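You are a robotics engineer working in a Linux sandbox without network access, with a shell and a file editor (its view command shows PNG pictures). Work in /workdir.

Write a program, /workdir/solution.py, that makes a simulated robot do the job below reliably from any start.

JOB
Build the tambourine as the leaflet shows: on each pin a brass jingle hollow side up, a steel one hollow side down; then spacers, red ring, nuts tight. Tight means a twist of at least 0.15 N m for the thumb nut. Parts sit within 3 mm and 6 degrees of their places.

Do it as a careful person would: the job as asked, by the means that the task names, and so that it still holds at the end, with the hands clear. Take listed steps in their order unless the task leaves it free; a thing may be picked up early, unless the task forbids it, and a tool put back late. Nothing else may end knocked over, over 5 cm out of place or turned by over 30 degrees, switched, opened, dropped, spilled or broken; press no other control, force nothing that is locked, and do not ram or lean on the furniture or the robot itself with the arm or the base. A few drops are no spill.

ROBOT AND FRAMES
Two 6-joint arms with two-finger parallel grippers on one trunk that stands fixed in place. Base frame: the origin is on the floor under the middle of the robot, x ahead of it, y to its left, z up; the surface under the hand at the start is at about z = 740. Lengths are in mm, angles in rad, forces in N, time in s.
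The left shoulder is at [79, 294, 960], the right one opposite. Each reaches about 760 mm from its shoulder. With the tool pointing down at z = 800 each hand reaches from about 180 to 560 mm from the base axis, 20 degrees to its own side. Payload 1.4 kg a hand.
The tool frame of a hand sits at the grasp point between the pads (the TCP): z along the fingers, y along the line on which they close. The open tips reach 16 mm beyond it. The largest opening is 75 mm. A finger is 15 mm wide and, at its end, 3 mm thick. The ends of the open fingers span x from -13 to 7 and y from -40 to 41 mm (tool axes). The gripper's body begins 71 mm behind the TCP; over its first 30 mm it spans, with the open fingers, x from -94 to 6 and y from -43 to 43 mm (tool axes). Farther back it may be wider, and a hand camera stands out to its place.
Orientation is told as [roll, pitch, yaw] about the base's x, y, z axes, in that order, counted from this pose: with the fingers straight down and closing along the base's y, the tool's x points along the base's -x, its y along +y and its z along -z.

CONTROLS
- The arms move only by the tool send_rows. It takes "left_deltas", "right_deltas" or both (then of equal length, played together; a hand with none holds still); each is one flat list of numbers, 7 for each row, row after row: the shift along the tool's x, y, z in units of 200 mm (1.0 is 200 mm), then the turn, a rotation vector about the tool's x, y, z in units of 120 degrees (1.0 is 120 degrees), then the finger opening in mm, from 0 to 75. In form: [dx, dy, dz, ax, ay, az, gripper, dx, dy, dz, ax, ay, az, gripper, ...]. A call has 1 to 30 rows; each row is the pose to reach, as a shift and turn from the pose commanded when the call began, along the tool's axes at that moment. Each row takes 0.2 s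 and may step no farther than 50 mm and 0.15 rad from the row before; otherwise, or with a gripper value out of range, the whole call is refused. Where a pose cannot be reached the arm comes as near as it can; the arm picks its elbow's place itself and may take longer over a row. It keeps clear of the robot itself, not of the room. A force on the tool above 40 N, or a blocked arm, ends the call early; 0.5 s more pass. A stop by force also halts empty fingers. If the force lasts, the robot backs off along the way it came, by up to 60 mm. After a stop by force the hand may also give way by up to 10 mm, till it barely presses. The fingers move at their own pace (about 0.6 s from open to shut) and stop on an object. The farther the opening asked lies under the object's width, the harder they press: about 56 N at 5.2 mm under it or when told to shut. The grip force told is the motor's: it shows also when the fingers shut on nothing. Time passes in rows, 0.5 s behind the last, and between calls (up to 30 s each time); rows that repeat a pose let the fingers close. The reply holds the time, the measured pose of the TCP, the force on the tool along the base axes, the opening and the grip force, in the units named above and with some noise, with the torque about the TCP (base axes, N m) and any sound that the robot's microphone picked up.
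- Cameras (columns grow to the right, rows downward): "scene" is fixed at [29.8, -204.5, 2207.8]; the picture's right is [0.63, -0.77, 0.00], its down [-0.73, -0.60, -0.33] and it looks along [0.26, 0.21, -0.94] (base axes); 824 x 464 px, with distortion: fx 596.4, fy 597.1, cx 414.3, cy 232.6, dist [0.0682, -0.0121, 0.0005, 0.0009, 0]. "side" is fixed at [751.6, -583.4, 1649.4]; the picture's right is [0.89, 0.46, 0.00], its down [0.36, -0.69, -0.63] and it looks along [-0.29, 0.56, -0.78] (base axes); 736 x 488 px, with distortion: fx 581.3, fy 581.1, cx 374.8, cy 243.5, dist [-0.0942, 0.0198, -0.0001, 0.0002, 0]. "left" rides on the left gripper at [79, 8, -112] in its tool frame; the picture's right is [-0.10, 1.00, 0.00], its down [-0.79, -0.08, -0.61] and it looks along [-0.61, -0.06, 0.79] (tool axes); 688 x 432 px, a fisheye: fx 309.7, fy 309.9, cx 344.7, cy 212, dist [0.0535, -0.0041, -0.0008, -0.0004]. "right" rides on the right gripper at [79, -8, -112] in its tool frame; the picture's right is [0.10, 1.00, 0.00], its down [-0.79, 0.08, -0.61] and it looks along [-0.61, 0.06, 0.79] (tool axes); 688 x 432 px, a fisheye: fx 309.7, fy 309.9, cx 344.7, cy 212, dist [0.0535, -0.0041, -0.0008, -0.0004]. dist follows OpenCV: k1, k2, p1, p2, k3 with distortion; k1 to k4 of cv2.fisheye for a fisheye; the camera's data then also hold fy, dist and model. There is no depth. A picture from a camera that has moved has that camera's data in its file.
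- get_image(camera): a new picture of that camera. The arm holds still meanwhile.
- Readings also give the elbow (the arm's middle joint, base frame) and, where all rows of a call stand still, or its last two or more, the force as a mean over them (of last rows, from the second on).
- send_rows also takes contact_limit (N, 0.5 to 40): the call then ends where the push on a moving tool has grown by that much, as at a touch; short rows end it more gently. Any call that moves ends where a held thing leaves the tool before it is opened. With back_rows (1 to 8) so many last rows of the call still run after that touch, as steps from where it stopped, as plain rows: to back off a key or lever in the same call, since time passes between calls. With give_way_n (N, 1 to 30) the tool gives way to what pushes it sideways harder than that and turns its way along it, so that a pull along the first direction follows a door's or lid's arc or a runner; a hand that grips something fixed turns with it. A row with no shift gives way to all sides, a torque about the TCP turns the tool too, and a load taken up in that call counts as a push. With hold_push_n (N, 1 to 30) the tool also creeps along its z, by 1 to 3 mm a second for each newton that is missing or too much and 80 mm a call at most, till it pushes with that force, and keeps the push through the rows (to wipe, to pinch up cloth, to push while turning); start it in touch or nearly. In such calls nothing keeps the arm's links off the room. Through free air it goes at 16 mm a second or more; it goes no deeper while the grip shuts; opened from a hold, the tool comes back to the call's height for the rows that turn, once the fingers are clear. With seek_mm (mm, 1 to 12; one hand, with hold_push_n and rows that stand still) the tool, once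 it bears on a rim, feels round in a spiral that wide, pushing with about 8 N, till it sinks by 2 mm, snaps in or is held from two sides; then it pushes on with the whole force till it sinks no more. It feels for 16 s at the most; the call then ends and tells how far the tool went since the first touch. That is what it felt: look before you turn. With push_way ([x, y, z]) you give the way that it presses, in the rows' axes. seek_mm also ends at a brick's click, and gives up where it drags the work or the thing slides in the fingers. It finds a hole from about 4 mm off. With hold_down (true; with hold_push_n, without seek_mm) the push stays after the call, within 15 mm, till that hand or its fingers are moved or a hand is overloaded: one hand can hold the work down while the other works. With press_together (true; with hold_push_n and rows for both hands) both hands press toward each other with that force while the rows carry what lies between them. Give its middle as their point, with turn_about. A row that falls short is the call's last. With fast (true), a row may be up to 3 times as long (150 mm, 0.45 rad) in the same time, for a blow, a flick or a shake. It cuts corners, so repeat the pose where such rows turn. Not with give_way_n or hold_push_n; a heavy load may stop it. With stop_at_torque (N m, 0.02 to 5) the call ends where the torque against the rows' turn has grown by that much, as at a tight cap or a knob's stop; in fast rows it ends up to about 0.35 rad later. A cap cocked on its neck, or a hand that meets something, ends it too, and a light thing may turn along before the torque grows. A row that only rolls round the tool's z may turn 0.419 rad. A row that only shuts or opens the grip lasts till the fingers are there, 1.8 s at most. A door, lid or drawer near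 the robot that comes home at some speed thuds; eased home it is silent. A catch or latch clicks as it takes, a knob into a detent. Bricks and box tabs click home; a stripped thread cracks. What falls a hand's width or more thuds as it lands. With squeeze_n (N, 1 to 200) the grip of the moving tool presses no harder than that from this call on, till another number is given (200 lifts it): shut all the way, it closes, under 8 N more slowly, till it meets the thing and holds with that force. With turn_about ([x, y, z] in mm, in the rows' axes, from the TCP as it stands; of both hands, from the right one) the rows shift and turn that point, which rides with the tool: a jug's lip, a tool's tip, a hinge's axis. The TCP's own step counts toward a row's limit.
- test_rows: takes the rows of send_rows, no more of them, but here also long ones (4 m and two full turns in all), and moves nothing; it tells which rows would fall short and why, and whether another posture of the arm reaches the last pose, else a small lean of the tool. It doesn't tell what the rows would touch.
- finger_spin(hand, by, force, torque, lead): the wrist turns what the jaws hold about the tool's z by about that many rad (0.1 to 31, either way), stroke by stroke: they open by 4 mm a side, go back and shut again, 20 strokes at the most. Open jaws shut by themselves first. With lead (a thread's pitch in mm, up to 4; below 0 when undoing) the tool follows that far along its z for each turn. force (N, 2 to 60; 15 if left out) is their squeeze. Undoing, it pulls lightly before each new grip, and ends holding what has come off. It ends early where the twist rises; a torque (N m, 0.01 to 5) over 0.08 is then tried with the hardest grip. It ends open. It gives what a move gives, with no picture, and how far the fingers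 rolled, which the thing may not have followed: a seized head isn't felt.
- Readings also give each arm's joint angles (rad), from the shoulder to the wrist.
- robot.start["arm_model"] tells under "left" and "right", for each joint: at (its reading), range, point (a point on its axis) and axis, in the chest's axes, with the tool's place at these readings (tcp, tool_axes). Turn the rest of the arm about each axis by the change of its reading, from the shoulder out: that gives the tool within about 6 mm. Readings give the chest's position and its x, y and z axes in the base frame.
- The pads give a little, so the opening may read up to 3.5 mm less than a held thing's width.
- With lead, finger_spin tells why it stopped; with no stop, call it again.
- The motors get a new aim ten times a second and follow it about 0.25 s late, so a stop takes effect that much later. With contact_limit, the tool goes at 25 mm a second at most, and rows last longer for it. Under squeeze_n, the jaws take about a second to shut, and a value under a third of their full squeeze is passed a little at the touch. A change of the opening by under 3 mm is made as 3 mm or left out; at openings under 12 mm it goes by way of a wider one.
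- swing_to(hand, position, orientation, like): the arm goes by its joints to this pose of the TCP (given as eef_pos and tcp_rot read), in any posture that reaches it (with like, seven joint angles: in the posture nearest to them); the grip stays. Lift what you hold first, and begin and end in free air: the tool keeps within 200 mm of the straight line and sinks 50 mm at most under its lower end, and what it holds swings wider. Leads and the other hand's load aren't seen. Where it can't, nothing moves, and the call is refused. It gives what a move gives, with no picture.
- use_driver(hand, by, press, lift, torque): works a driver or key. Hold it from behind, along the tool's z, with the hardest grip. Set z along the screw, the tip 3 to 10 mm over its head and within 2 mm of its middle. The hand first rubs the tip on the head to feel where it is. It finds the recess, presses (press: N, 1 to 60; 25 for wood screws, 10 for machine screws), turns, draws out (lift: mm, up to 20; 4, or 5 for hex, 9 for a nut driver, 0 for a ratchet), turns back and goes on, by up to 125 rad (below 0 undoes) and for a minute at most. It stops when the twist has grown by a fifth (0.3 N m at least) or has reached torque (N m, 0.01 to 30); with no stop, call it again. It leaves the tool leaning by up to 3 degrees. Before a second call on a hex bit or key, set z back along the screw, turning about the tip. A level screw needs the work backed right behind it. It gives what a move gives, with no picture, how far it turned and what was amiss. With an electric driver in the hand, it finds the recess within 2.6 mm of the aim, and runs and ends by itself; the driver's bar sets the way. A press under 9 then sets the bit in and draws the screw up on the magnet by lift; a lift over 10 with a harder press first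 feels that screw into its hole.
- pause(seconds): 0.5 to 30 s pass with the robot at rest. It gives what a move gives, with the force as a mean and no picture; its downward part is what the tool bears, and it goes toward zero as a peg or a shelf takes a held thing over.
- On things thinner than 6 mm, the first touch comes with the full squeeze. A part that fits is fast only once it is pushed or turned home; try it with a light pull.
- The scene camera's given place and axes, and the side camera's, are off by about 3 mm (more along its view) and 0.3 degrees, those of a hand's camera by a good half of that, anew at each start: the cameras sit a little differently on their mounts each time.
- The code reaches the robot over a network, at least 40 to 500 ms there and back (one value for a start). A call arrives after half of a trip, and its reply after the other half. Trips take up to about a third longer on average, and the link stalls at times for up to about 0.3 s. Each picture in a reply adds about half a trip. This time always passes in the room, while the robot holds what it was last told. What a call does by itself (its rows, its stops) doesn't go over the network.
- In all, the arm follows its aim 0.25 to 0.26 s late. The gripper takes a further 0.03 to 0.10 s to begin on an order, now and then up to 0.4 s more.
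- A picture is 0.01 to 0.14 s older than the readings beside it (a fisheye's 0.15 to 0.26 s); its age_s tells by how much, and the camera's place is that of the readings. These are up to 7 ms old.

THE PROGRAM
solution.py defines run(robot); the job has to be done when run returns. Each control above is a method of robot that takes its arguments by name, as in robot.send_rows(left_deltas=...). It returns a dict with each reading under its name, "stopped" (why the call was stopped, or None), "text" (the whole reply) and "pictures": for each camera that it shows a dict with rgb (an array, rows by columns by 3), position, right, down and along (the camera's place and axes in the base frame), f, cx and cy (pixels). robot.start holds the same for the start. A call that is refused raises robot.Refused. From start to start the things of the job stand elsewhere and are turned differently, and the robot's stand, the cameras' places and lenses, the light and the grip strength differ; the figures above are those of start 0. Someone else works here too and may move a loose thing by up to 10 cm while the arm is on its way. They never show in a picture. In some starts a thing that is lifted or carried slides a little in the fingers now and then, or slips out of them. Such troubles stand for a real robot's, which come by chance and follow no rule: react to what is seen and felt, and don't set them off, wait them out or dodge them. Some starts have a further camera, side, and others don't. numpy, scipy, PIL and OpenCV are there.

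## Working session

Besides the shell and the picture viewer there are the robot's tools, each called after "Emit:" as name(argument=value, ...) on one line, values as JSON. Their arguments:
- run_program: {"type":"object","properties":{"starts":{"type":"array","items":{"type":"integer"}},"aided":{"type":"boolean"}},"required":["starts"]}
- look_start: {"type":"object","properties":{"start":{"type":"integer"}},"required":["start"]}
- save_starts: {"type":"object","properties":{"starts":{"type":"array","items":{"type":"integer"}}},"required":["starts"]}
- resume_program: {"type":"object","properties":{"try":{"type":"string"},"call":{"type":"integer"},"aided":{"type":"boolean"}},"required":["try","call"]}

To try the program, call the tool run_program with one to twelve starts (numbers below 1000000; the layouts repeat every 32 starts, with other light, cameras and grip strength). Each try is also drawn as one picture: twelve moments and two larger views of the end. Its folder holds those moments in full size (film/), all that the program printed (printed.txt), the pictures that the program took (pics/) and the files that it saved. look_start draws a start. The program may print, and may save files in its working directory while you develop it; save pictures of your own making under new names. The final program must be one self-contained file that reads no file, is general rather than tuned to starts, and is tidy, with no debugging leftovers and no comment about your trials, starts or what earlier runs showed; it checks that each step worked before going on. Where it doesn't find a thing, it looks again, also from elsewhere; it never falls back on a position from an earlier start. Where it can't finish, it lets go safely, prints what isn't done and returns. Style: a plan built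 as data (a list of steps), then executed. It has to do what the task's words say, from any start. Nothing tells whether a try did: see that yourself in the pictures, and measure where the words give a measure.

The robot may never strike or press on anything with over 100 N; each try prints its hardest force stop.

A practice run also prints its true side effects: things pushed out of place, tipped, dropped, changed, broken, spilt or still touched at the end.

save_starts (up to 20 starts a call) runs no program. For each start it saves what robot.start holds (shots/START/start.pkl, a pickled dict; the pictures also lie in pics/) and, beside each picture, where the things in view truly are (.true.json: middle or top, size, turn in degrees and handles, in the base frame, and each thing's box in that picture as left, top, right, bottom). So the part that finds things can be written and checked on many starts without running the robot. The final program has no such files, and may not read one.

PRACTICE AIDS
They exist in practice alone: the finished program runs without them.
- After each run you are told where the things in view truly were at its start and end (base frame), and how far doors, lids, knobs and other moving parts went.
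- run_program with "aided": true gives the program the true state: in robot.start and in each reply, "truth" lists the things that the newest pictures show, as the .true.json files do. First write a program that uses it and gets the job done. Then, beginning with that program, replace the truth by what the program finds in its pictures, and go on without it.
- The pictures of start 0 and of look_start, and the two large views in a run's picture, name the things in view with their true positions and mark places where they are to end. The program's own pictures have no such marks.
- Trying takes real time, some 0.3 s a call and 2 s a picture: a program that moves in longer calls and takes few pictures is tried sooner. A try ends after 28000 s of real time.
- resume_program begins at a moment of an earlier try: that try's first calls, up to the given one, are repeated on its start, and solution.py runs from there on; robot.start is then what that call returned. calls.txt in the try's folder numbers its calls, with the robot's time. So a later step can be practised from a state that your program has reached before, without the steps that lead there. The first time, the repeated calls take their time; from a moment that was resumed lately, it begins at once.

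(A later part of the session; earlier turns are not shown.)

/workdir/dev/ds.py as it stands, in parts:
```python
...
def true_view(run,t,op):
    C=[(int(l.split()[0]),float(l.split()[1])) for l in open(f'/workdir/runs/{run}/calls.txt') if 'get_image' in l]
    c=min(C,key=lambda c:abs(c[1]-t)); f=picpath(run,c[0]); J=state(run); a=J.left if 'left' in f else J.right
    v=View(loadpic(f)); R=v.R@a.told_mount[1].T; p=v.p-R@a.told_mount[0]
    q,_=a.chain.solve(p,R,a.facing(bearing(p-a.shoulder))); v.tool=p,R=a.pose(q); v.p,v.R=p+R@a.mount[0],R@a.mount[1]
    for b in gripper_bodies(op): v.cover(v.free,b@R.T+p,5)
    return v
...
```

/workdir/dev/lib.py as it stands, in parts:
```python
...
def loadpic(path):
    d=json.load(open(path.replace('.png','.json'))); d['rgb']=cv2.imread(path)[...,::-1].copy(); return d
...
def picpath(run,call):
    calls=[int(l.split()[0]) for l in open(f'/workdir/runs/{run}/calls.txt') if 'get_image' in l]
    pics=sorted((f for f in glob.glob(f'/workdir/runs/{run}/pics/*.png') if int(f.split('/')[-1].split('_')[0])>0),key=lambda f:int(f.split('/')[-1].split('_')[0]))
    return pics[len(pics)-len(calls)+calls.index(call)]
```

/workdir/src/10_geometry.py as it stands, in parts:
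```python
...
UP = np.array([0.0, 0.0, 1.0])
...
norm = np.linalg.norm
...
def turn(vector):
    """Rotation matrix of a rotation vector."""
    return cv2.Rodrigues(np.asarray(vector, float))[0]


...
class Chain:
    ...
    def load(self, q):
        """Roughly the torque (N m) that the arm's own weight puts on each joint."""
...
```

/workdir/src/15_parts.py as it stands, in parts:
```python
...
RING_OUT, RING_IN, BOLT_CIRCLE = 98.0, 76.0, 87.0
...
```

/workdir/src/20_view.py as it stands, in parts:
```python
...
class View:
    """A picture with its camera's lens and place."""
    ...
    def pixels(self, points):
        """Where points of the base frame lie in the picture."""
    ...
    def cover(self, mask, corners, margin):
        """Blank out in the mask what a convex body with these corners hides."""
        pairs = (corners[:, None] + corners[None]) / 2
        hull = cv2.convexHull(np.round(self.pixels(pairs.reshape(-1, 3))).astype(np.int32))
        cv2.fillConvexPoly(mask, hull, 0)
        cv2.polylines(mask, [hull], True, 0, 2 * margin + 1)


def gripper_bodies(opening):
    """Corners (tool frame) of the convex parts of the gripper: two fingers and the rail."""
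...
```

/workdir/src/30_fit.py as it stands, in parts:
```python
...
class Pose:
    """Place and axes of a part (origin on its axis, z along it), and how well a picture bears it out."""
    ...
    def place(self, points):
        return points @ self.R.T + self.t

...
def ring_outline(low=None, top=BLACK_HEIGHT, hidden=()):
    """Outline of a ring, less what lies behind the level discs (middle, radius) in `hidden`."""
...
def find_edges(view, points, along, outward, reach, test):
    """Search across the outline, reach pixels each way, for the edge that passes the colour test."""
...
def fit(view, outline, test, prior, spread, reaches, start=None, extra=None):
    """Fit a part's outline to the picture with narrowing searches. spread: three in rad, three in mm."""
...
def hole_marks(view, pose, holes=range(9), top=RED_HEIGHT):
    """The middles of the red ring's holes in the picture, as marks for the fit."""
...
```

```bash
cd /workdir && cat src/60_job.py dev/xc.py dev/x5.py dev/x6.py dev/ed.py dev/ds.py dev/pp.py dev/pz.py dev/sum.sh
```

```text
# ------------------------------------------------------------------------------- handling small parts

PAD = np.array([-1.0, 0.0, 10.0])  # the point between the fingertips at which parts are held
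LEANS = np.arange(0, 0.99, 0.06)
WIDE = 9, 7, 5, 3, 2, 2
PECKS = (0, 0), (0, 0), (0, 0), (-1.6, 0), (1.6, 0), (-3.2, 0), (3.2, 0), (0, 1.3), (0, -1.3)


def tip_drop(R):
    """How far the lowest corner of the fingertips lies below the point at which parts are held."""
    return max(-R[2] @ (np.array([x, 0, 17]) - PAD) for x in (-5, 7))


def hand_at(part, origin, R):
    """The tool's place for holding a part that lies with its origin there, the fingertips clear of the ground."""
    return origin + max(0.0, tip_drop(R) - part.room) * UP - R @ PAD


def jaws_for(part):
    return min(2 * part.radius + 24, 70)


def lean_of(R):
    return np.arccos(np.clip(abs(R[2, 2]), 0, 1))


def within(frame, pose):
    """A pose told in the frame (position, axes)."""
    return Pose(frame[1].T @ (pose.t - frame[0]), frame[1].T @ pose.R)


def carried(frame, pose):
    """The base frame's pose of what has this pose in the frame (position, axes)."""
    return Pose(frame[0] + frame[1] @ pose.t, frame[1] @ pose.R)


def see_part(view, kind, prior, spread, reaches, eye=False, start=None):
    marks = (lambda view, pose: eye_marks(view, pose, *EYES[kind])) if eye else None
    return fit(view, part_outline(kind), EDGES[kind], prior, spread, reaches, start, marks)


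def see_lying(view, kind, origin, slack):
    """The pose of a part that lies flat near this origin, its distance from the camera unsure by the slack."""
    sight, best = (origin - view.p) / norm(origin - view.p), Pose(origin)
    for deeper in (0, 1.5, -1.5):
        start = Pose(origin + deeper * slack * sight)
        trial = see_part(view, kind, start, [0.01, 0.01, 0.01, slack, slack, slack], WIDE)
        best = trial if trial.share > best.share + 0.05 else best
        if best.share > 0.85:
            break
    return best


def see_in_hand(view, kind, held):
    """The pose in the tool's frame of a part that was held so; it may have slid or turned between the fingers."""
    down, view = -view.tool[1][2], view.told_in(view.tool)

    def seen_from(start, spread):
        pose = see_part(view, kind, start, [0.02, spread / 30, 0.02, spread, 0.4, spread], (4, 3, 2, 2), True)
        eye = eye_marks(view, pose, *EYES[kind])
        pose.share += 0.4 * bool(eye and norm(eye[0][1][0] - view.pixels(pose.place(EYES[kind][0] * UP))) < 1)
        return pose

    best = first = seen_from(held, 0.7)
    if first.share < 0.85:
        for slide, tilt in itertools.product((0, 2.5, -2.5, 5, -5, 8), (0, -0.15, 0.15, -0.35, 0.35)):
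            trial = seen_from(Pose(held.t + slide * down, turn([0, tilt, 0]) @ held.R), 1.5)
            trial.share -= 0.3 * abs(tilt)
            best = trial if trial.share > max(best.share, first.share + 0.2) else best
    return best


class Handwork(Bench):
    """Taking, putting down and threading jingles, spacers and nuts."""

    def __init__(self, robot):
        super().__init__(robot)
        self.depth_error = {kind: 0.0 for kind in PARTS}

    def other(self, arm):
        return self.left if arm is self.right else self.right

    def grasp_attitude(self, arm, part, origin, lean, opening):
        """The best attitude with this lean for taking or putting down a part, or None."""
        facing, around, options = bearing(origin - arm.shoulder), self.obstacles(origin, origin), []
        for turned in np.arange(-1.8, 1.81, 0.2):
            R = attitude(facing + turned, lean)
            q = arm.at_ease(hand_at(part, origin, R), R, 0.12)
            if q is not None:
                options.append((arm.crowding(q, opening, around) + abs(turned), turned, R))
        return min(options)[2] if options and min(options)[0] < 14 else None

    def post_attitude(self, arm, kind, index, lean):
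        """The best attitude with this lean for putting a part on a post, or None."""
        part = PARTS[kind]
        origin = self.ring.post(index, part.tip - part.mouth)
        rim = self.ring.t + BOLT_CIRCLE * ray(np.arange(36) * np.pi / 18) + BLACK_HEIGHT * UP
        worth = np.exp(-norm(rim - origin, axis=1) / 120)
        facing, around, options = bearing(origin - arm.shoulder), self.obstacles(origin, origin), []
        for turned in np.arange(-1.8, 1.81, 0.15):
            R = attitude(facing + turned, lean)
            p = origin - R @ PAD
            q = arm.at_ease(p - 10 * UP, R, 0.2)
            if q is not None:
                roll = norm(np.linalg.pinv(arm.rates(q, PAD)[:, FINE])[2, :2])
                cost = (arm.crowding(q, 2 * part.radius + 10, around) + 60 * roll
                        - 0.5 * worth @ arm.would_see(rim, p + 20 * UP, R))
                options += [(cost, turned, R)] if roll < 0.05 else []
        return min(options)[2] if options and min(options)[0] < 8 else None

    def least_lean(self, arm, kind, place, index=None):
        """The most upright attitude for taking a part that also serves for putting it on a post, or None."""
        part = PARTS[kind]
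        for lean in LEANS:
            R = self.grasp_attitude(arm, part, at_height(place, TABLE + part.stored), lean, jaws_for(part))
            if R is not None and (index is None or self.post_attitude(arm, kind, index, lean) is not None):
                return R
        return None

    def fetch(self, arm, kind, place, index=None):
        """Pick up the part that lies near a place."""
        part = PARTS[kind]
        opening, origin = jaws_for(part), at_height(place, TABLE + part.stored)
        self.park(self.other(arm))
        for _ in range(4):
            R = self.least_lean(arm, kind, origin, index)
            if R is None:
                raise Trouble(f"the {kind} at {np.round(place)} is out of reach")
            arm.follow(arm.route(arm.upward(arm.reach(hand_at(part, origin, R), R), 35)[-1]), grip=75)
            view = arm.look()
            self.forget(kind, place)
            self.note(view, origin, 130.0, [kind])
            near = [known for known in self.loose[kind] if gap(known, origin) < 130]
            if not near:
                raise Trouble(f"the {kind} is not where it was seen")
            place = min(near, key=lambda known: gap(known, origin))
            seen = see_lying(view, kind, at_height(place, origin[2]), 7.0)
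            t = truth_of(view, kind, origin)  # DEV
            say("  fetch", arm.side, kind, np.round(place[:2]), "lean", round(lean_of(R), 2), round(seen.share, 2), seen.count, seen.t - at_height(place, origin[2]), t and seen.t - t["centre"])  # DEV
            moved, origin = gap(place, origin), seen.t if seen.share > 0.4 else at_height(place, origin[2])
            if moved < 20:
                break
        for slack in (2.0, 2.4, 2.8, 3.2):
            arm.approach(hand_at(part, origin, R), R, grip=opening)
            seen = see_lying(arm.look(), kind, origin, 4.0)
            say("  around", round(seen.share, 2), seen.count, seen.t - origin, arm.pose()[0] - hand_at(part, seen.t, R))  # DEV
            if seen.share < 0.35:
                arm.rise(30, 10)
                raise Trouble(f"the {kind} does not show between the fingers")
            origin = seen.t
            if np.abs(arm.pose()[0] - hand_at(part, origin, R)).max() < slack:
                break
        held = within(arm.pose(), Pose(origin))
        arm.set_grip(0, squeeze_n=40)
        say("  closed", arm.opening, held.t)  # DEV
        if abs(arm.opening - 2 * part.radius + 1) > 3:
            arm.set_grip(opening)
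            arm.rise(30, 10)
            raise Trouble(f"the fingers missed the {kind}")
        arm.held = kind, Pose(held.t * [1, 0, 1], held.R)
        self.forget(kind, place)
        arm.rise(16, 6)

    def let_go(self, arm, by=12.0):
        """Open the fingers a little and draw the hand away upward."""
        arm.shift(np.zeros(6), hold=0)
        arm.set_grip(arm.opening + by, 4)
        arm.held = None
        arm.rise(30, 10)

    def free_place(self, near, keep_off=()):
        """A bare place for a small part, close to a place, where the left hand reaches straight down."""
        points, room = self.room()
        cost = norm(points[..., :2] - near[:2], axis=2) + 20 * np.clip(50 - room, 0, None)
        cost += 20 * np.clip(norm(points[..., :2] - self.left.shoulder[:2], axis=2) - 430, 0, None)
        cost += 20 * np.clip(300 - points[..., 0], 0, None) + 20 * np.clip(points[..., 1] - 520, 0, None)
        for centre in keep_off:
            cost += 20 * np.clip(165 - norm(points[..., :2] - centre[:2], axis=2), 0, None)
        return at_height(points[np.unravel_index(cost.argmin(), cost.shape)], TABLE)

    def put_down(self, arm, place):
        """Stand the small part that the hand holds on the mat."""
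        kind, held = arm.held
        origin = at_height(place, TABLE + PARTS[kind].fallen)
        R = self.grasp_attitude(arm, PARTS[kind], origin, lean_of(held.R), 2 * PARTS[kind].radius + 12)
        if R is None:
            raise Trouble(f"the {kind} cannot be put down at {np.round(place)}")
        arm.approach(origin + 5 * UP - R @ held.t, R)
        arm.dip(held.t, origin[2] - 2)
        self.loose[kind].append(at_height(arm.point(held.t), TABLE))
        self.let_go(arm)

    def ring_past(self, arm, view):
        """The tambourine's pose from a picture in which the held part hides some of it."""
        part, held = PARTS[arm.held[0]], carried(view.tool, arm.held[1])
        view.cover(view.free, held.place(np.vstack([
            (part.radius + 1) * ray(np.arange(12) * np.pi / 6) + z * UP for z in (-part.half - 1, part.half + 2)])), 2)
        ring = self.see_ring(view)
        if ring is None:
            raise Trouble("the tambourine is not where it was")
        return ring

    def measure(self, arm, index):
        """From one picture: the held part's mouth (tool frame), the post's tip, and the line of sight."""
        view = arm.look()
        kind, held = arm.held[0], see_in_hand(view, *arm.held)
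        say("    held", round(held.share, 2), held.count, held.t, turn_of(view.tool[1] @ held.R)[:2] * 57.3)  # DEV
        if held.share < 0.35:
            raise Trouble(f"the {kind} does not show between the fingers")
        arm.held = kind, held
        seen, ring = carried(view.tool, held), self.ring_past(arm, view)
        mouth = seen.place(PARTS[kind].mouth * UP)
        sight = (mouth - view.p) / norm(mouth - view.p)
        a, b = truth_of(view, kind, mouth), truth_of(view, "pin ring", mouth)  # DEV
        record(arm=arm.side, kind=kind, index=index, call=CALLS[0], p=view.p, R=view.R, tool=view.tool, opening=arm.opening, seen=seen, ring=ring, fitted=[list(f) for f in self.fitted], a=a, b=b, capped=self.capped)  # DEV
        if a and b and gap(a["centre"], mouth) < 20:  # DEV
            e = (seen.t - ring.post(index, 0)) - (np.array(a["centre"]) - at_height(b["centre"], 740) - (self.ring.post(index, 0) - self.ring.t))  # DEV
            h = ray(bearing(sight))  # DEV
            say("    TRUTH", kind, np.array([e @ h, e @ np.cross(UP, h), e[2]]), round(np.degrees(np.arccos(-sight[2]))))  # DEV
        p, R = view.tool
        return R.T @ (mouth + self.depth_error[kind] * sight - p), ring.post(index, PARTS[kind].tip), sight

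    def hover(self, arm, index):
        """Hold the part level over a post, so that the wrist alone can line it up. Gives what measure does."""
        kind, held = arm.held
        part = PARTS[kind]
        R = self.post_attitude(arm, kind, index, lean_of(held.R))
        if R is None:
            raise Trouble(f"post {index} is out of reach")
        mouth, tip = held.place(part.mouth * UP), self.ring.post(index, part.tip)
        for _ in range(4):
            touch = arm.reach(tip - R @ mouth, R)
            arm.approach(*arm.pose(touch + SHOULDER * 22 / arm.rates(touch, mouth)[2, 1]), drop=15)
            mouth, tip, sight = self.measure(arm, index)
            axis = R @ arm.held[1].R[:, 2]
            say("   hover", (arm.swing_onto(mouth, tip) - arm.q)[FINE] * 1000, arm.point(mouth) - tip)  # DEV
            if axis[2] < np.cos(0.09):
                R = turn(np.cross(axis, UP)) @ R
            elif (np.abs(arm.swing_onto(mouth, tip) - arm.q)[4:] < [0.04, 0.18]).all():
                break
        return mouth, tip, sight

    def thread(self, arm, index):
        """Bring the held part's hole over the tip of a post and down onto it, feeling about if it bears on it."""
        kind, sunk = arm.held[0], False
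        mouth, tip, sight = self.hover(arm, index)
        ahead = ray(bearing(sight))
        aside = np.cross(UP, ahead)
        for forth, across in PECKS:
            arm.line_up(mouth, tip + forth * ahead + across * aside)
            for push in (8, 12):
                arm.dip(mouth, tip[2] - push)
                e = arm.point(mouth) - tip  # DEV
                say("   dip", push, np.array([e @ ahead, e @ aside, e[2]]), arm.force)  # DEV
                if not 1.2 < tip[2] - arm.point(mouth)[2] < 4.5:
                    break
            view = arm.look()
            expected = carried(view.tool, arm.held[1])
            seen = see_part(view, kind, expected, [0.02, 0.02, 0.01, 0.7, 0.7, 0.7], (3, 2, 2))
            offset = arm.point(mouth) - self.ring_past(arm, view).post(index, PARTS[kind].tip)
            say("   contact", np.array([offset @ ahead, offset @ aside, offset[2]]), round(seen.share, 2), seen.t - expected.t)  # DEV
            if offset[2] < -4 and abs(offset @ aside) < 2.5 and abs(offset @ ahead) < 4:
                if sunk or (seen.share > 0.4 and norm(seen.t - expected.t) < 1.8):
                    return
                sunk = True
            elif abs(offset[2] / sight[2]) < 4:
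                self.depth_error[kind] -= 0.5 * offset[2] * sight[2]
            arm.dip(mouth, tip[2] + 14, relax=True)
            before = mouth
            mouth, tip, sight = self.measure(arm, index)
            sunk &= norm(mouth - before) < 1.5
            if arm.pose()[1][2] @ arm.held[1].R[:, 2] < np.cos(0.14):
                mouth, tip, sight = self.hover(arm, index)
        raise Trouble(f"the {kind} does not go onto post {index}")

    def is_seated(self, arm, kind, index):
        """Whether a picture from the hand shows the part in its place on the post."""
        arm.rise(10, settle=3)
        view = arm.look()
        seat = Pose(self.ring.post(index, PARTS[kind].seat))
        seen = see_part(view, kind, seat, [0.05, 0.05, 0.01, 3, 3, 1.5], WIDE)
        t = truth_of(view, kind, seat.t)  # DEV
        say("  seated", kind, index, round(seen.share, 2), seen.count, seen.t - seat.t, turn_of(seen.R)[:2] * 57.3, t and (t["centre"], t["tilt"], t["foot_top_z"]))  # DEV
        return seen.share > 0.4 and norm(seen.t - seat.t) < 6

    def take_for(self, kind, index):
        """Pick up a part for a post, with the hand that has to lean less for it."""
        options = []
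        for arm in (self.right, self.left) if "jingle" in kind else (self.left,):
            place = self.find(arm, kind)
            R = self.least_lean(arm, kind, place, index)
            if R is not None:
                options.append((lean_of(R) + 0.15 * len(options), arm.side, arm, place))
        if not options:
            raise Trouble(f"no {kind} is within reach")
        arm, place = min(options)[2:]
        self.fetch(arm, kind, place, index)
        return arm

    def slip_on(self, kind, index):
        """Put a jingle or a spacer on a post."""
        arm = self.right if self.right.held else self.left if self.left.held else self.take_for(kind, index)
        self.thread(arm, index)
        if kind == "spacer":
            p, R = arm.pose()
            arm.move(p - 12 * UP, R, 4, settle=1)
        self.let_go(arm)
        if not self.is_seated(arm, kind, index):
            raise Trouble(f"the {kind} is not on post {index}")
        self.fitted[index].append(kind)

import pickle,traceback,copy,os
LOG=open('log.txt','w'); CLOCK=[0]; CALLS=[0]; RECORDS=[]
def say(*a): print(f'{CLOCK[0]:.0f}',*a,file=LOG,flush=True)
np.set_printoptions(precision=1,suppress=True,linewidth=200)
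def plain(x): return dict(t=x.t,R=x.R) if isinstance(x,Pose) else x
def record(**k):
    RECORDS.append({a:plain(b) for a,b in k.items()}); pickle.dump(RECORDS,open('records.pkl','wb'))
def truth_of(v,name,near):
    c=[t for t in (v.truth or []) if t['name']==name]
    return min(c,key=lambda t:gap(t['centre'],near)) if c else None
class Counting:
    def __init__(s,r): s.r=r; s.start=r.start; s.Refused=r.Refused
    def __getattr__(s,n):
        f=getattr(s.r,n)
        def g(*a,**k):
            CALLS[0]+=1
            return f(*a,**k)
        return g
def freeze(x):
    if isinstance(x,Counting): return ('ROBOT',)
    if isinstance(x,(Pose,View,Chain,Arm,Bench)):
        d=dict(x.__dict__)
        if isinstance(x,View):
            d.pop('colours',None); d['image']=d['image'].astype(np.uint8); d['free']=d['free'].astype(np.uint8); d['matness']=d['matness'].astype(np.float16)
        if isinstance(x,Arm):
            def bare(v):
                v=copy.copy(v); v.image=v.free=v.matness=np.zeros(1); return v
            d['sightings']=[(n,bare(v),p) for n,v,p in x.sightings]
        return ('OBJ',type(x).__name__,freeze(d))
    if isinstance(x,dict): return {k:freeze(v) for k,v in x.items()}
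    if isinstance(x,list): return [freeze(v) for v in x]
    if isinstance(x,tuple): return ('TUP',[freeze(v) for v in x])
    return x
def thaw(x,robot):
    if isinstance(x,tuple):
        if x[0]=='ROBOT': return robot
        if x[0]=='TUP': return tuple(thaw(v,robot) for v in x[1])
        o=object.__new__(globals()[x[1]]); o.__dict__.update(thaw(x[2],robot))
        if x[1]=='View':
            for k in('image','free','matness'): setattr(o,k,getattr(o,k).astype(np.float32))
            if o.image.ndim==3: o.colours=colours(o)
        return o
    if isinstance(x,dict): return {k:thaw(v,robot) for k,v in x.items()}
    if isinstance(x,list): return [thaw(v,robot) for v in x]
    return x
def save(J,name):
    pickle.dump((CALLS[0],freeze(J)),open(f'state_{name}.pkl','wb')); say('SAVED',name,'call',CALLS[0])
def load(robot,path):
    CALLS[0],f=pickle.load(open(path,'rb')); return thaw(f,robot)
def attempt(f,*a,n=3):
    for k in range(n):
        say('STEP',f.__name__,a,k,'call',CALLS[0])
        try: return f(*a) or True
        except Trouble as e: say('TROUBLE',e)
def run(robot):
    J=Job(Counting(robot))
    attempt(J.learn_ring); attempt(J.bring_ring_home); attempt(J.learn_arm,'left'); attempt(J.learn_arm,'right')
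    save(J,'home')
    pins=sorted(PINS,key=lambda i:-gap(J.ring.post(i,0),J.right.shoulder))
    for kind in('brass jingle','steel jingle'):
        for i in pins:
            if not attempt(J.slip_on,kind,i,n=2): return
        save(J,kind[:5])
    for i in STUDS:
        if not attempt(J.slip_on,'spacer',i,n=2): return
    save(J,'spacers')
    if not attempt(J.cap,n=2): return
    save(J,'cap')
    J.overview()
def run(robot):
    s=open('/workdir/dev/from.txt').read().split()
    J=load(Counting(robot),f'/workdir/runs/{s[0]}/state_{s[1]}.pkl')
    if s[0][:3]=='020':
        for x in(J.left,J.right): x.offset[2]+=1.14
    for i in STUDS:
        if 'spacer' not in J.fitted[i] and not attempt(J.slip_on,'spacer',i,n=2): return
    save(J,'spacers')
    if not J.capped and not attempt(J.cap,n=2): return
    save(J,'cap')
def sub(f,*pairs):
    s=open(f).read()
    for a,b in pairs:
        assert a in s,(f,a); s=s.replace(a,b)
    open(f,'w').write(s)
def cut(f,a,b,new=''):
    s=open(f).read(); i=s.index(a); j=s.index(b,i) if b else len(s); open(f,'w').write(s[:i]+new+s[j:])
exec(open('/workdir/dev/st.py').read())
import re,functools
@functools.lru_cache(None)
def state(run): return load(None,f'runs/{run}/state_home.pkl')
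def true_view(run,t,op):
    C=[(int(l.split()[0]),float(l.split()[1])) for l in open(f'/workdir/runs/{run}/calls.txt') if 'get_image' in l]
    c=min(C,key=lambda c:abs(c[1]-t)); f=picpath(run,c[0]); J=state(run); a=J.left if 'left' in f else J.right
    v=View(loadpic(f)); R=v.R@a.told_mount[1].T; p=v.p-R@a.told_mount[0]
    q,_=a.chain.solve(p,R,a.facing(bearing(p-a.shoulder))); v.tool=p,R=a.pose(q); v.p,v.R=p+R@a.mount[0],R@a.mount[1]
    for b in gripper_bodies(op): v.cover(v.free,b@R.T+p,5)
    return v
def items(run,what):
    kind=None
    for l in open(f'runs/{run}/log.txt'):
        w=l.split()
        if w[1]=='fetch': kind=' '.join(w[3:5]) if 'jingle' in l else w[3]
        if w[1] in what: yield float(w[0])+.3,w[1],kind,l
def show(v,kind,s,sc=4,box=(65,45)):
    im=overlay(v,part_outline(kind),EDGES[kind],s,sc); 
    if kind in EYES: dot(im,v,s.place(EYES[kind][0]*UP),sc)
    c=np.clip(v.pixels(s.t),box,(688-box[0],432-box[1])).astype(int)
    return im[(c[1]-box[1])*sc:(c[1]+box[1])*sc,(c[0]-box[0])*sc:(c[0]+box[0])*sc].copy()
def mont(ims,n=3):
    while len(ims)%n: ims.append(0*ims[0])
    cv2.imwrite('/tmp/a.png',np.vstack([np.hstack(ims[k:k+n]) for k in range(0,len(ims),n)]))
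exec(open('/workdir/dev/lib.py').read())
# pp.py run time... : montage of the pictures taken nearest to these clock times
run=sys.argv[1]; C=[(int(l.split()[0]),float(l.split()[1])) for l in open(f'/workdir/runs/{run}/calls.txt') if 'get_image' in l]
ims=[]
for t in sys.argv[2:]:
    c=min(C,key=lambda c:abs(c[1]-float(t))); f=picpath(run,c[0]); print(c,f); ims.append(cv2.resize(gam(cv2.imread(f)),(688,432)))
if len(ims)%2: ims.append(0*ims[0])
cv2.imwrite('/tmp/a.png',np.vstack([np.hstack(ims[k:k+2]) for k in range(0,len(ims),2)]))
exec(open('/workdir/dev/lib.py').read())
# pz.py run:time ... : zoomed crops round the fingertips
ims=[]
for a in sys.argv[1:]:
    run,t=a.split(':'); C=[(int(l.split()[0]),float(l.split()[1])) for l in open(f'/workdir/runs/{run}/calls.txt') if 'get_image' in l]
    c=min(C,key=lambda c:abs(c[1]-float(t))); f=picpath(run,c[0]); im=gam(cv2.imread(f))[130:290,245:455]
    im=cv2.resize(im,None,fx=2.5,fy=2.5,interpolation=cv2.INTER_CUBIC); cv2.putText(im,a,(4,14),0,.5,(0,255,255)); ims.append(im)
while len(ims)%3: ims.append(0*ims[0])
cv2.imwrite('/tmp/a.png',np.vstack([np.hstack(ims[k:k+3]) for k in range(0,len(ims),3)]))
#!/bin/sh
grep -E "STEP|TROUBLE|TRUTH|dip|contact|fetch|home|SAVED|ADRIFT" runs/$1/log.txt | cut -c1-${2:-130}
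```

```bash
cd /workdir && cat dev/lib.py dev/st.py dev/d6.py dev/d7.py; ls runs | tail -8; ls runs/022_start28; grep -n "" runs/022_start28/log.txt | sed -n '/cap/,$p' | cut -c1-170 | head -90
```

```text
import glob,pickle,sys,json
_g=globals()
for f in sorted(glob.glob('/workdir/src/*.py')): exec(compile(open(f).read(),f,'exec'),_g)
np.set_printoptions(precision=2,suppress=True,linewidth=200)
def loadpic(path):
    d=json.load(open(path.replace('.png','.json'))); d['rgb']=cv2.imread(path)[...,::-1].copy(); return d
def nominal_mount(side):
    y=1 if side=='left' else -1
    al=np.array([-0.6095,-0.0592*y,0.7906]); ri=np.array([-0.0975*y,0.9952,0]); al/=norm(al); ri-=al*(ri@al); ri/=norm(ri)
    return np.array([79.3,8.*y,-112]),np.array([ri,np.cross(al,ri),al]).T
def gam(im): return (255*(np.clip(im,0,255)/255.)**0.7).astype(np.uint8)
def overlay(v,outline,test,f,sc=2,box=None,reach=2):
    pts,al,ou,w=outline((v.p-f.t)@f.R); px,n,found,seen=find_edges(v,f.place(pts),al@f.R.T,ou@f.R.T,reach,test); u=v.pixels(f.place(pts))
    im=cv2.resize(gam(v.image[...,::-1]),None,fx=sc,fy=sc,interpolation=cv2.INTER_CUBIC); im=np.ascontiguousarray(im)
    for a,b,nn,g,s,ww in zip(u,px,n,found,seen,w):
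        if not (g or s): continue
        q=tuple(np.round((a+.5)*sc-.5).astype(int).tolist()); m=(b-a)@nn
        cv2.circle(im,q,1,((0,255,255) if ww>.5 else (255,255,0)) if g else (0,0,255),-1)
        if g: cv2.line(im,q,tuple(np.round((a+.5)*sc-.5+nn*m*15).astype(int).tolist()),(255,0,255),1)
    return im
def rough_ring(v,near,reach):
    m,fr,P=plan_view(v,np.clip(1-np.abs(v.matness)/0.6,0,1)*2-.4,near,748,120+reach,2.)
    g=radii(120,2.); K=((g>76)&(g<98))*1.; K-=((g>55)&(g<120)&(K==0))*.3
    S=cv2.filter2D(m*fr,-1,K)[60:-60,60:-60]; return P[60:-60,60:-60][np.unravel_index(S.argmax(),S.shape)]
def dot(im,v,P,sc,col=(0,0,255),r=2):
    for u in np.atleast_2d(v.pixels(np.array(P))): cv2.circle(im,tuple(np.round((u+.5)*sc-.5).astype(int).tolist()),r,col,-1)
def handview(path,op):
    side='left' if 'left' in path else 'right'; v=View(loadpic(path)); mp,mR=nominal_mount(side); R=v.R@mR.T; p=v.p-R@mp; v.tool=p,R
    for b in gripper_bodies(op): v.cover(v.free,b@R.T+p,5)
    return v

def picpath(run,call):
    calls=[int(l.split()[0]) for l in open(f'/workdir/runs/{run}/calls.txt') if 'get_image' in l]
    pics=sorted((f for f in glob.glob(f'/workdir/runs/{run}/pics/*.png') if int(f.split('/')[-1].split('_')[0])>0),key=lambda f:int(f.split('/')[-1].split('_')[0]))
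    return pics[len(pics)-len(calls)+calls.index(call)]
exec(open('/workdir/dev/lib.py').read())
import os; os.chdir('/tmp'); exec(open('/workdir/dev/xc.py').read()); os.chdir('/workdir')
def say(*a): print(*a)
np.set_printoptions(precision=1,suppress=True,linewidth=200)
exec(open('/workdir/dev/ds.py').read())
def go(kind,L,radii_,halves,bevs):
    V=[]
    for run,t,op in L:
        v=true_view(run,t+.3,op); v.p=v.p+[0,0,1.14]; p,R=v.tool; c=p+R@PAD
        pl=spot(v,kind,c,70,.3)
        if pl: V.append((v,min(pl,key=lambda x:gap(x[0],c))[0]))
    P0=PARTS[kind]
    for r in radii_:
      for h in halves:
        for b in bevs:
            PARTS[kind]=P0._replace(radius=r,half=h); BEV[0]=b; Z=[];E=[]
            for v,c in V:
                s=see_part(v,kind,Pose(at_height(c,740+h)),[.005,.005,.01,10,10,10],WIDE); Z.append(s.t[2]-740-h)
                pts,al,ou,w=part_outline(kind)(v.p-s.t); px,n,f,se=find_edges(v,s.place(pts),al,ou,2,EDGES[kind]); E.append(np.minimum(np.abs(((px-v.pixels(s.place(pts)))*n).sum(1)[f]),1.5).mean())
            print(kind,r,h,b,'res %.3f'%np.mean(E),np.array(Z))
go('nut',[('021_start28',t,60) for t in(703,707,713,717,722,726,730,734,739)],(11.6,11.8),(4,4.5,5),(0,1))
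exec(open('/workdir/dev/ds.py').read())
f=glob.glob('shots/28/**/*scene*.true.json',recursive=True)[0]; d=json.load(open(f)); d=d if isinstance(d,list) else d.get('things',d)
print([t['size'] for t in d if 'ring' in t['name']])
run='022_start28'; V=[]
for t in (829,834,843,850,861,866):
    v=true_view(run,t+.3,75); V.append((v,Pose([608.6,391,740],turn(np.radians(91.8)*UP))))
for r in pickle.load(open(f'runs/{run}/records.pkl','rb')):
    if r['kind']=='red ring' and len(V)<8:
        v=View(loadpic(picpath(run,r['call']))); v.p,v.R,v.tool=r['p'],r['R'],r['tool']
        for b in gripper_bodies(22): v.cover(v.free,b@v.tool[1].T+v.tool[0],5)
        V.append((v,Pose(**r['seen'])))
for b in (0,.75,1.5):
  RING_BEVEL=b; rows=[]
  for v,s in V:
    o=ring_outline(0.,10.); s=fit(v,o,red_edge,s,[.05,.05,.05,8,8,8],(9,5,3,2,2),extra=hole_marks)
    pts,al,ou,w=o((v.p-s.t)@s.R); P=s.place(pts); px,n,f,se=find_edges(v,P,al@s.R.T,ou@s.R.T,2,red_edge); e=((px-v.pixels(P))*n).sum(1)*norm(P-v.p,axis=1)/310
    out=np.arange(len(w))<240
    h=[]
    for m in hole_marks(v,s):
        P0=np.array(m[0][0]); u=v.pixels(s.place(P0)); Jm=np.array([v.pixels(s.place(P0+d))-u for d in(P0*[1,1,0]/87,UP)]).T; h.append(m[1][0]-u)
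    rows.append([s.t[2]]+[np.median(e[f&k]) if (f&k).sum()>5 else np.nan for k in(out&(w>.5),out&(w<.5),~out&(w>.5),~out&(w<.5))]+[np.mean(norm(h,axis=1)) if h else 0])
  rows=np.array(rows); print(b,'z',rows[:,0],'outer top/foot, inner top/foot mm, holes px',np.nanmean(rows[:6,1:],0).round(2).tolist(),np.nanmean(rows[6:,1:],0).round(2).tolist())
v,s=V[-1]; im=cv2.resize(gam(v.image[...,::-1]),None,fx=4,fy=4,interpolation=cv2.INTER_CUBIC)[0:800,100:1700]; cv2.imwrite('/tmp/a.png',im)
018_start28
018_start4
019_start28
019_start4
020_start28
020_start4
021_start28
022_start28
calls.txt
film
film.png
log.txt
pics
printed.txt
records.pkl
solution.py
state_home.pkl
state_spacers.pkl
56:819 STEP cap () 0 call 405
57:829   approach left [ 0.3  4.  -5.   3.8  0.1  5.8] [ 0.2 -0.3 -0.6]
58:829 holes [ 0.  0. 16.  8. 23.  6.  0.  0.] [0, 1, 2, 3, 5, 6, 7, 8]
59:829   sight red ring 0.97 365 0.0 [606.3 391.9 736.3] [ 1.1 -0.5] 92.1
60:834   approach left [ -0.5   2.7 -11.8   8.3   2.    1.9] [0.9 0.8 1.6]
61:834 holes [ 0. 14.  5. 10. 28. 11.  6.  6.] [0, 2, 3, 4, 5, 6, 7, 8]
62:834   sight red ring 0.93 313 1.6 [606.1 393.3 735. ] [ 0.9 -0.8] 92.0
63:834    misfits [ 3.4  5.2  2.9  3.3  4.4  2.8  4.5  3.7  3.5  2.6  2.7 11.5] [-2.7  4.7  0. ]
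64:843   approach left [ 0.3 -3.7 -0.7 -2.7  2.3  2. ] [1.2 0.2 1.9]
65:843 holes [ 7.  8. 25. 18. 27. 10.] [0, 1, 2, 4, 5, 6]
66:843   sight red ring 0.95 305 1.6 [608.  390.9 738. ] [ 1.1 -0.7] 91.7
67:843    misfits [3.3 4.  3.3 4.2 5.8 2.6 5.3 3.7 3.4 2.7 3.6 9.5 7.3] [-2.3  4.2  0. ]
68:850   approach left [ 0.7 -4.8  2.  -0.9  1.5  4.1] [ 0.2 -0.2  1.7]
69:850 holes [ 0. 10.  3. 11. 21.  2.  0.  0.] [0, 2, 3, 4, 5, 6, 7, 8]
70:850   sight red ring 0.96 378 0.0 [608.9 390.3 737.2] [ 0.8 -0.4] 92.2
71:855   approach left [ 0.4 -3.7  3.8 -0.9 -3.   2.1] [-0.2 -0.9  0.7]
72:855 holes [ 0. 15.  3.  6. 23.  8.  2.  1.] [1, 2, 3, 4, 5, 6, 7, 8]
73:855   sight red ring 0.97 374 0.0 [608.6 391.6 737.6] [ 0.8 -0.5] 92.1
74:861   approach left [ 0.7  0.4 -5.9  3.5 -0.3 -2.1] [ 0.8 -0.2  1.4]
75:861 holes [ 0.  2. 17. 13. 22.  4.  0.  8.] [0, 1, 2, 3, 5, 6, 7, 8]
76:861   sight red ring 0.97 347 0.0 [609.  390.  738.2] [ 1.  -0.7] 91.7
77:866   approach left [ 1.2 -1.4 -4.3  3.5  0.1 -1. ] [ 0.8 -0.4  1.7]
78:866 holes [ 0. 18.  4. 10. 22.  5.  0.] [0, 2, 3, 4, 5, 6, 8]
79:866   sight red ring 0.94 331 0.0 [608.9 390.3 737.6] [ 0.8 -0.5] 92.1
80:866 studied left red ring [608.6 391.  740. ] 91.80878225068852 [  2.1 -10.7   3.9 -19.5  -3.   17.1] [ 0.9  0.7 -1.7]
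81:871   lift red ring 0.86 249 [ 0.4 -2.2 -3.1] lean 0.0
82:875   approach left [ 1.2 -1.1  1.3 -0.6 -0.2 -4.3] [-0.2 -0.6  0.2]
83:877   closed 22.3
84:886   approach left [1.5 7.6 4.1 3.6 9.2 0.6] [-2.2  2.7 -3.5]
85:886     red 0.94 269 4 [0.2 0.1 0. ] [ 0.2 -0.8  0.1] tilt [-4.2  1.6]
86:886     ring 0.97 31 3 [ 1.2 -1.4 -1.2] [ 0.1  0.  -0. ]
87:886     TRUTH red [ 1.1  0.8 -2. ] -0.0 4
88:886    hover [ 59.2 -10.1  13.7] [-1.   1.8  7.  -1.6  0.2  4.   0.1  0.4  5.1]
89:890   approach left [ 0.1  5.1 -1.5  5.1  7.   2.1] [-0.5  1.6 -1.4]
90:890     red 0.92 267 4 [ 0. -0.  0.] [-0. -0. -0.] tilt [-1.8  0.6]
91:890     ring 0.94 30 3 [-0.4 -0.3 -1.2] [ 0.1  0.  -0.3]
92:890     TRUTH red [ 0.7  0.5 -1.8] 0.5 2
93:890    hover [35.  -8.7 -5.1] [-0.2  0.5  1.3 -0.4  0.1  1.5  0.   0.1  1.6]
94:892       nudge [-8.7 -5.1] [ 0.3 -0.5 -0.   0.2 -7.2 -2. ]
95:894       nudge [-1.  -2.8] [-1.  -0.  -0.1 -0.1  0.5 -0.1]
96:896       nudge [-3.4 -3.7] [ 0.7  0.6 -0.7  1.  -0.3  0.2]
97:898       nudge [-1.8 -3.2] [-0.1 -0.2  0.7 -1.3  0.  -0.1]
98:898    lined [ 0.1  1.1  0.7 -0.2  0.2  0.9  0.7  0.4  0.7]
99:899     red 0.96 284 4 [-0.1 -0.1 -0.6] [ 0.5 -0.6  0. ] tilt [-0.2 -0.2]
100:899     ring 0.96 22 1 [-2.8  2.3 -0.2] [-0.   0.  -0.5]
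101:899     TRUTH red [ 3.1 -2.3 -3.6] 0.8 1
102:899    dipped [ 1.9 -0.  -2.7  1.1 -2.  -3.1  3.2 -1.7 -3.4] [-3.4  1.7  2.6]
103:905   approach left [-3.  -0.5 -0.9  0.5  1.8 -1.3] [1.  0.9 0.3]
104:905     red 0.86 247 4 [ 0.  0. -0.] [-0. -0. -0.] tilt [-2.2  1.2]
105:905     ring 0.96 27 3 [ 2.4 -2.1 -1.1] [0.1 0.  0.7]
106:905     TRUTH red [ 0.4  0.5 -1.3] -0.5 2
107:905    hover [ 40.1 -13.3  16.6] [-0.6  1.2  3.3 -1.   0.1  2.9  0.1  0.3  4.6]
108:909   approach left [ 1.1 -0.8  3.2  0.8  2.8  0.3] [-1.   0.8 -0.4]
109:909     red 0.88 251 4 [ 0.  -0.   0.1] [-0.  0. -0.] tilt [-1.9  1. ]
110:909     ring 0.97 30 2 [ 0.4  0.2 -1.2] [0.1 0.  0.2]
111:909     TRUTH red [ 0.2 -0.1 -2.1] -0.3 2
112:909    hover [38.5  0.2  7. ] [-0.2  0.3  1.3 -0.3  0.   1.   0.   0.1  0.8]
113:911       nudge [0. 7.] [ 1.  -0.4  0.1  0.4  0.5 10.9]
114:911    lined [-0.3  0.4  1.  -0.6 -0.3  0.9  0.2 -0.2  0.6]
115:913     red 0.95 282 4 [-0.  -0.  -0.2] [ 0.2 -0.2  0.1] tilt [ 0.1 -0.1]
116:913     ring 0.95 21 2 [-1.8  2.  -0.4] [ 0.   0.  -0.4]
117:913     TRUTH red [ 2.5 -1.8 -2.5] 0.5 1
118:913    dipped [ 1.4 -1.  -3.1  0.8 -2.3 -2.7  2.2 -2.1 -3.1] [-1.6  1.7  3.1]
119:919   approach left [ 0.5 -0.1  4.7 -5.6  0.4 -0.2] [-0.4  0.2 -1. ]
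120:919     red 0.9 255 4 [0. 0. 0.] [-0.   0.1 -0. ] tilt [-2.   1.3]
121:919     ring 0.83 24 2 [ 0.7 -1.8 -0.7] [0.  0.  0.2]
122:919     TRUTH red [ 1.6 -0.6 -2.2] -0.1 2
123:919    hover [37.5 -7.   7.2] [-0.3  0.7  2.1 -0.6  0.1  1.4  0.1  0.2  2.8]
124:922   approach left [ 0.7  1.4  4.4 -0.4  0.4  0.5] [-1.5  0.8 -1.3]
125:922     red 0.92 262 4 [-0.  0.  0.] [-0.  0. -0.] tilt [-1.8  1.1]
126:922     ring 0.97 29 2 [-0.2 -0.3 -1.4] [0.1 0.  0.1]
127:922     TRUTH red [ 1.2 -0.5 -1.4] -0.1 2
128:922    hover [36.6 -2.   5.4] [-0.3  0.6  1.7 -0.5  0.1  1.5  0.   0.1  2. ]
129:924       nudge [-2.   5.4] [-0.7 -0.5  0.   0.3 -0.7  2.1]
130:926       nudge [-2.7  2.9] [-1.4  0.4 -0.3 -0.6  0.3  2. ]
131:928       nudge [-5.5 -0. ] [-0.5 -0.3 -0.   0.1 -5.8 -0.1]
132:928    lined [-0.2  0.8  1.3 -0.5  0.1  1.4  0.3  0.2  2.2]
133:930     red 0.94 272 4 [-0.1 -0.1 -0.6] [ 0.4 -0.7  0.1] tilt [-0.2  0.1]
134:930     ring 0.92 22 2 [-1.5  1.2 -0.4] [ 0.   0.  -0.3]
135:930     TRUTH red [ 1.7 -1.3 -3.1] 0.3 0
136:930    dipped [ 0.7 -1.8 -2.3  0.4 -2.6 -3.   1.2 -2.5 -2.5] [-2.5  1.8  4.7]
137:936   approach left [ 0.6  7.1 -3.9  1.4  1.2 -3.4] [ 0.1  0.1 -1.4]
138:936     red 0.91 257 4 [ 0.   0.1 -0. ] [-0.  0. -0.] tilt [-1.8  1.1]
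139:936     ring 0.9 27 2 [ 2.6 -1.3 -1.3] [ 0.1  0.1 -0.1]
140:936     TRUTH red [ 0.7 -0.2 -1.4] -0.1 2
141:936    hover [32.2  0.9  9.4] [-0.5  1.   3.7 -0.9  0.1  2.6  0.1  0.2  3.1]
142:940   approach left [-1.9 -0.4 -1.9  6.4  2.9  0.2] [0.  1.3 0.5]
143:940     red 0.9 252 4 [-0.  0.  0.] [-0.  0.  0.] tilt [-1.9  1. ]
144:940     ring 0.97 32 3 [-0.7 -0.1 -1.3] [ 0.1  0.1 -0.1]
145:940     TRUTH red [ 0.6 -0.1 -1.3] 0.2 2
```

View /workdir/start0/pics/000_scene.png

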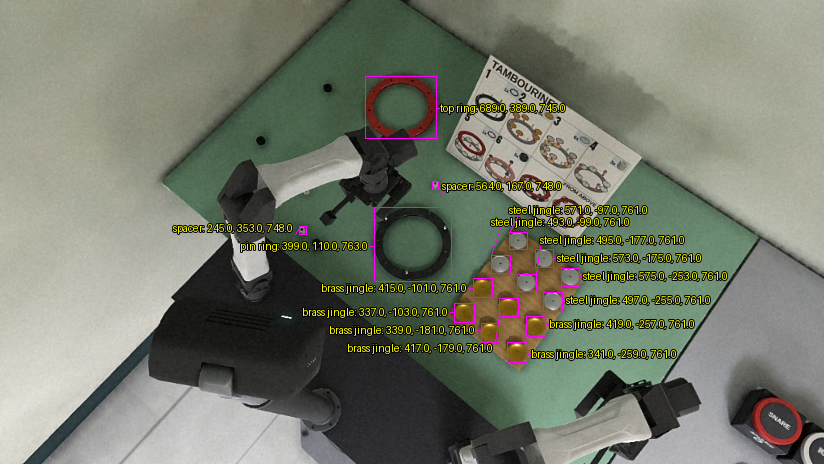

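```bash
cd /workdir && python dev/pp.py 022_start28 886.3 890.3 899.3 909.3; grep -n "" runs/022_start28/log.txt | sed -n '146,$p' | grep -E "dipped|TROUBLE|STEP|lowered" | cut -c1-150; tail -3 runs/022_start28/calls.txt
```

```text
(429, 886.2) /workdir/runs/022_start28/pics/480_left.png
(431, 890.1) /workdir/runs/022_start28/pics/482_left.png
(437, 899.5) /workdir/runs/022_start28/pics/488_left.png
(442, 909.0) /workdir/runs/022_start28/pics/494_left.png
151:944 TROUBLE the tambourine is not where it was
152:944 STEP cap () 1 call 463
176:965    dipped [ 2.  -1.1 -4.6  1.3 -2.9 -3.   3.2 -2.7 -4.2] [-0.7  1.1  2.7]
192:980 TROUBLE the tambourine is not where it was
482 978.3 s send_rows
483 980.4 s send_rows
484 980.5 s get_image
```

View /tmp/a.png

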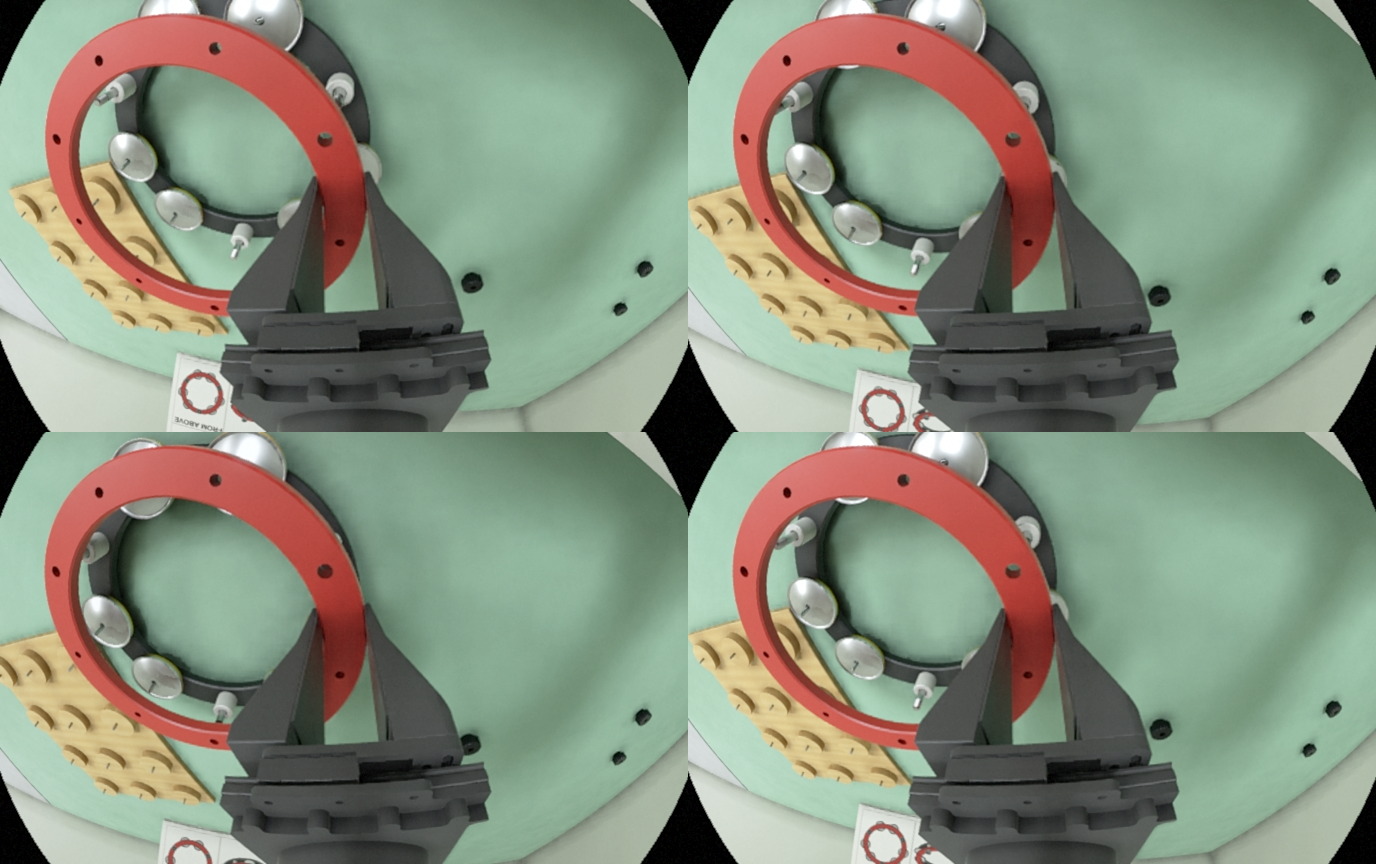

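```bash
cd /workdir && cat > dev/d8.py <<'E'
exec(open('/workdir/dev/ds.py').read())
def say(*a): pass
run='022_start28'; V=[]
for t in (829,834,843,850,855,861,866):
    v=true_view(run,t+.3,75); V.append((v,Pose([608.6,391,740],turn(np.radians(91.8)*UP))))
for r in pickle.load(open(f'runs/{run}/records.pkl','rb')):
    if r['kind']=='red ring' and len(V)<10:
        v=View(loadpic(picpath(run,r['call']))); v.p,v.R,v.tool=r['p'],r['R'],r['tool']
        for b in gripper_bodies(22): v.cover(v.free,b@v.tool[1].T+v.tool[0],5)
        V.append((v,Pose(**r['seen'])))
for b,low,dr in [(b,low,dr) for low in(None,0.) for b in (0,1,2,3) for dr in(0,)]+[(0,None,.5),(0,None,1.),(1,None,.5),(2,None,.3)]:
  RING_BEVEL=b; rows=[]; RING_OUT,RING_IN=98-dr,76+dr
  for v,s in V:
    o=ring_outline(low,10.); s=fit(v,o,red_edge,s,[.05,.05,.05,8,8,8],(9,5,3,2,2),extra=hole_marks)
    pts,al,ou,w=ring_outline(0.,10.)((v.p-s.t)@s.R); P=s.place(pts); px,n,f,se=find_edges(v,P,al@s.R.T,ou@s.R.T,3,red_edge); e=((px-v.pixels(P))*n).sum(1)*norm(P-v.p,axis=1)/310
    out=np.arange(len(w))<240
    h=[m[1][0]-v.pixels(s.place(np.array(m[0][0]))) for m in hole_marks(v,s)]
    rows.append([s.t[2]]+[np.median(e[f&k]) if (f&k).sum()>5 else np.nan for k in(out&(w>.5),out&(w<.5),~out&(w>.5),~out&(w<.5))]+[np.mean(norm(h,axis=1)) if h else 0,np.abs(e[f&(w>.5)]).mean()])
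  rows=np.array(rows); print(b,low,dr,'z',rows[:,0],np.nanmean(rows[:7,1:],0).round(2).tolist(),np.nanmean(rows[7:,1:],0).round(2).tolist())
E
python dev/d8.py 2>&1 | grep -v Warn
```

```text
0 None 0 z [734.3 733.1 735.3 734.1 733.7 734.1 734.2 811.3 798.5 782.7] [-0.02, -1.14, -0.07, -1.91, 1.45, 0.11] [-0.01, -0.45, -0.03, -1.91, 1.6, 0.1]
1 None 0 z [735.1 733.9 736.1 734.8 734.4 734.9 734.9 812.  799.2 783.4] [-0.03, -0.76, -0.07, -1.14, 0.79, 0.1] [-0.01, -0.21, -0.01, -1.08, 0.86, 0.09]
2 None 0 z [735.8 734.6 736.8 735.4 735.2 735.6 735.5 812.6 799.8 784. ] [-0.01, -0.42, -0.04, -0.4, 0.33, 0.1] [-0.01, 0.04, 0.05, -0.28, 0.45, 0.1]
3 None 0 z [736.4 735.3 737.5 736.  735.9 736.3 736.2 813.3 800.4 784.7] [0.01, -0.1, 0.02, 0.35, 0.47, 0.1] [0.0, 0.3, 0.04, 0.5, 0.79, 0.09]
0 0.0 0 z [734.2 733.1 735.3 734.1 733.7 734.1 734.2 811.3 798.4 782.7] [-0.03, -1.11, -0.08, -1.89, 1.39, 0.11] [-0.01, -0.42, -0.05, -1.9, 1.59, 0.1]
1 0.0 0 z [735.  733.9 736.1 734.8 734.4 734.9 734.9 812.  799.2 783.4] [-0.04, -0.71, -0.08, -1.11, 0.77, 0.11] [-0.03, -0.17, -0.02, -1.05, 0.84, 0.1]
2 0.0 0 z [735.8 734.7 736.9 735.4 735.2 735.6 735.5 812.6 799.8 784.1] [-0.04, -0.37, -0.06, -0.36, 0.33, 0.1] [-0.04, 0.03, 0.06, -0.25, 0.44, 0.1]
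3 0.0 0 z [736.4 735.2 737.4 736.  735.8 736.2 736.1 813.2 800.4 784.6] [0.04, -0.11, 0.03, 0.31, 0.44, 0.11] [0.03, 0.27, 0.07, 0.46, 0.76, 0.1]
0 None 0.5 z [735.4 734.3 736.5 734.9 734.8 735.3 735.1 812.2 799.4 783.6] [-0.01, -0.44, 0.02, -1.16, 0.59, 0.11] [0.01, 0.21, 0.07, -1.19, 0.65, 0.16]
0 None 1.0 z [736.3 735.2 737.3 735.5 735.8 736.2 735.8 813.  800.2 784.4] [0.03, 0.29, 0.12, -0.47, 0.48, 0.2] [0.02, 0.9, 0.1, -0.5, 0.98, 0.23]
1 None 0.5 z [736.1 735.  737.1 735.5 735.5 736.  735.7 812.9 800.1 784.3] [0.0, -0.09, 0.06, -0.44, 0.32, 0.11] [0.01, 0.43, 0.11, -0.37, 0.61, 0.16]
2 None 0.3 z [736.3 735.2 737.4 735.8 735.8 736.2 736.  813.2 800.3 784.6] [0.0, -0.04, 0.06, -0.0, 0.4, 0.09] [0.01, 0.4, 0.09, 0.14, 0.69, 0.12]
```

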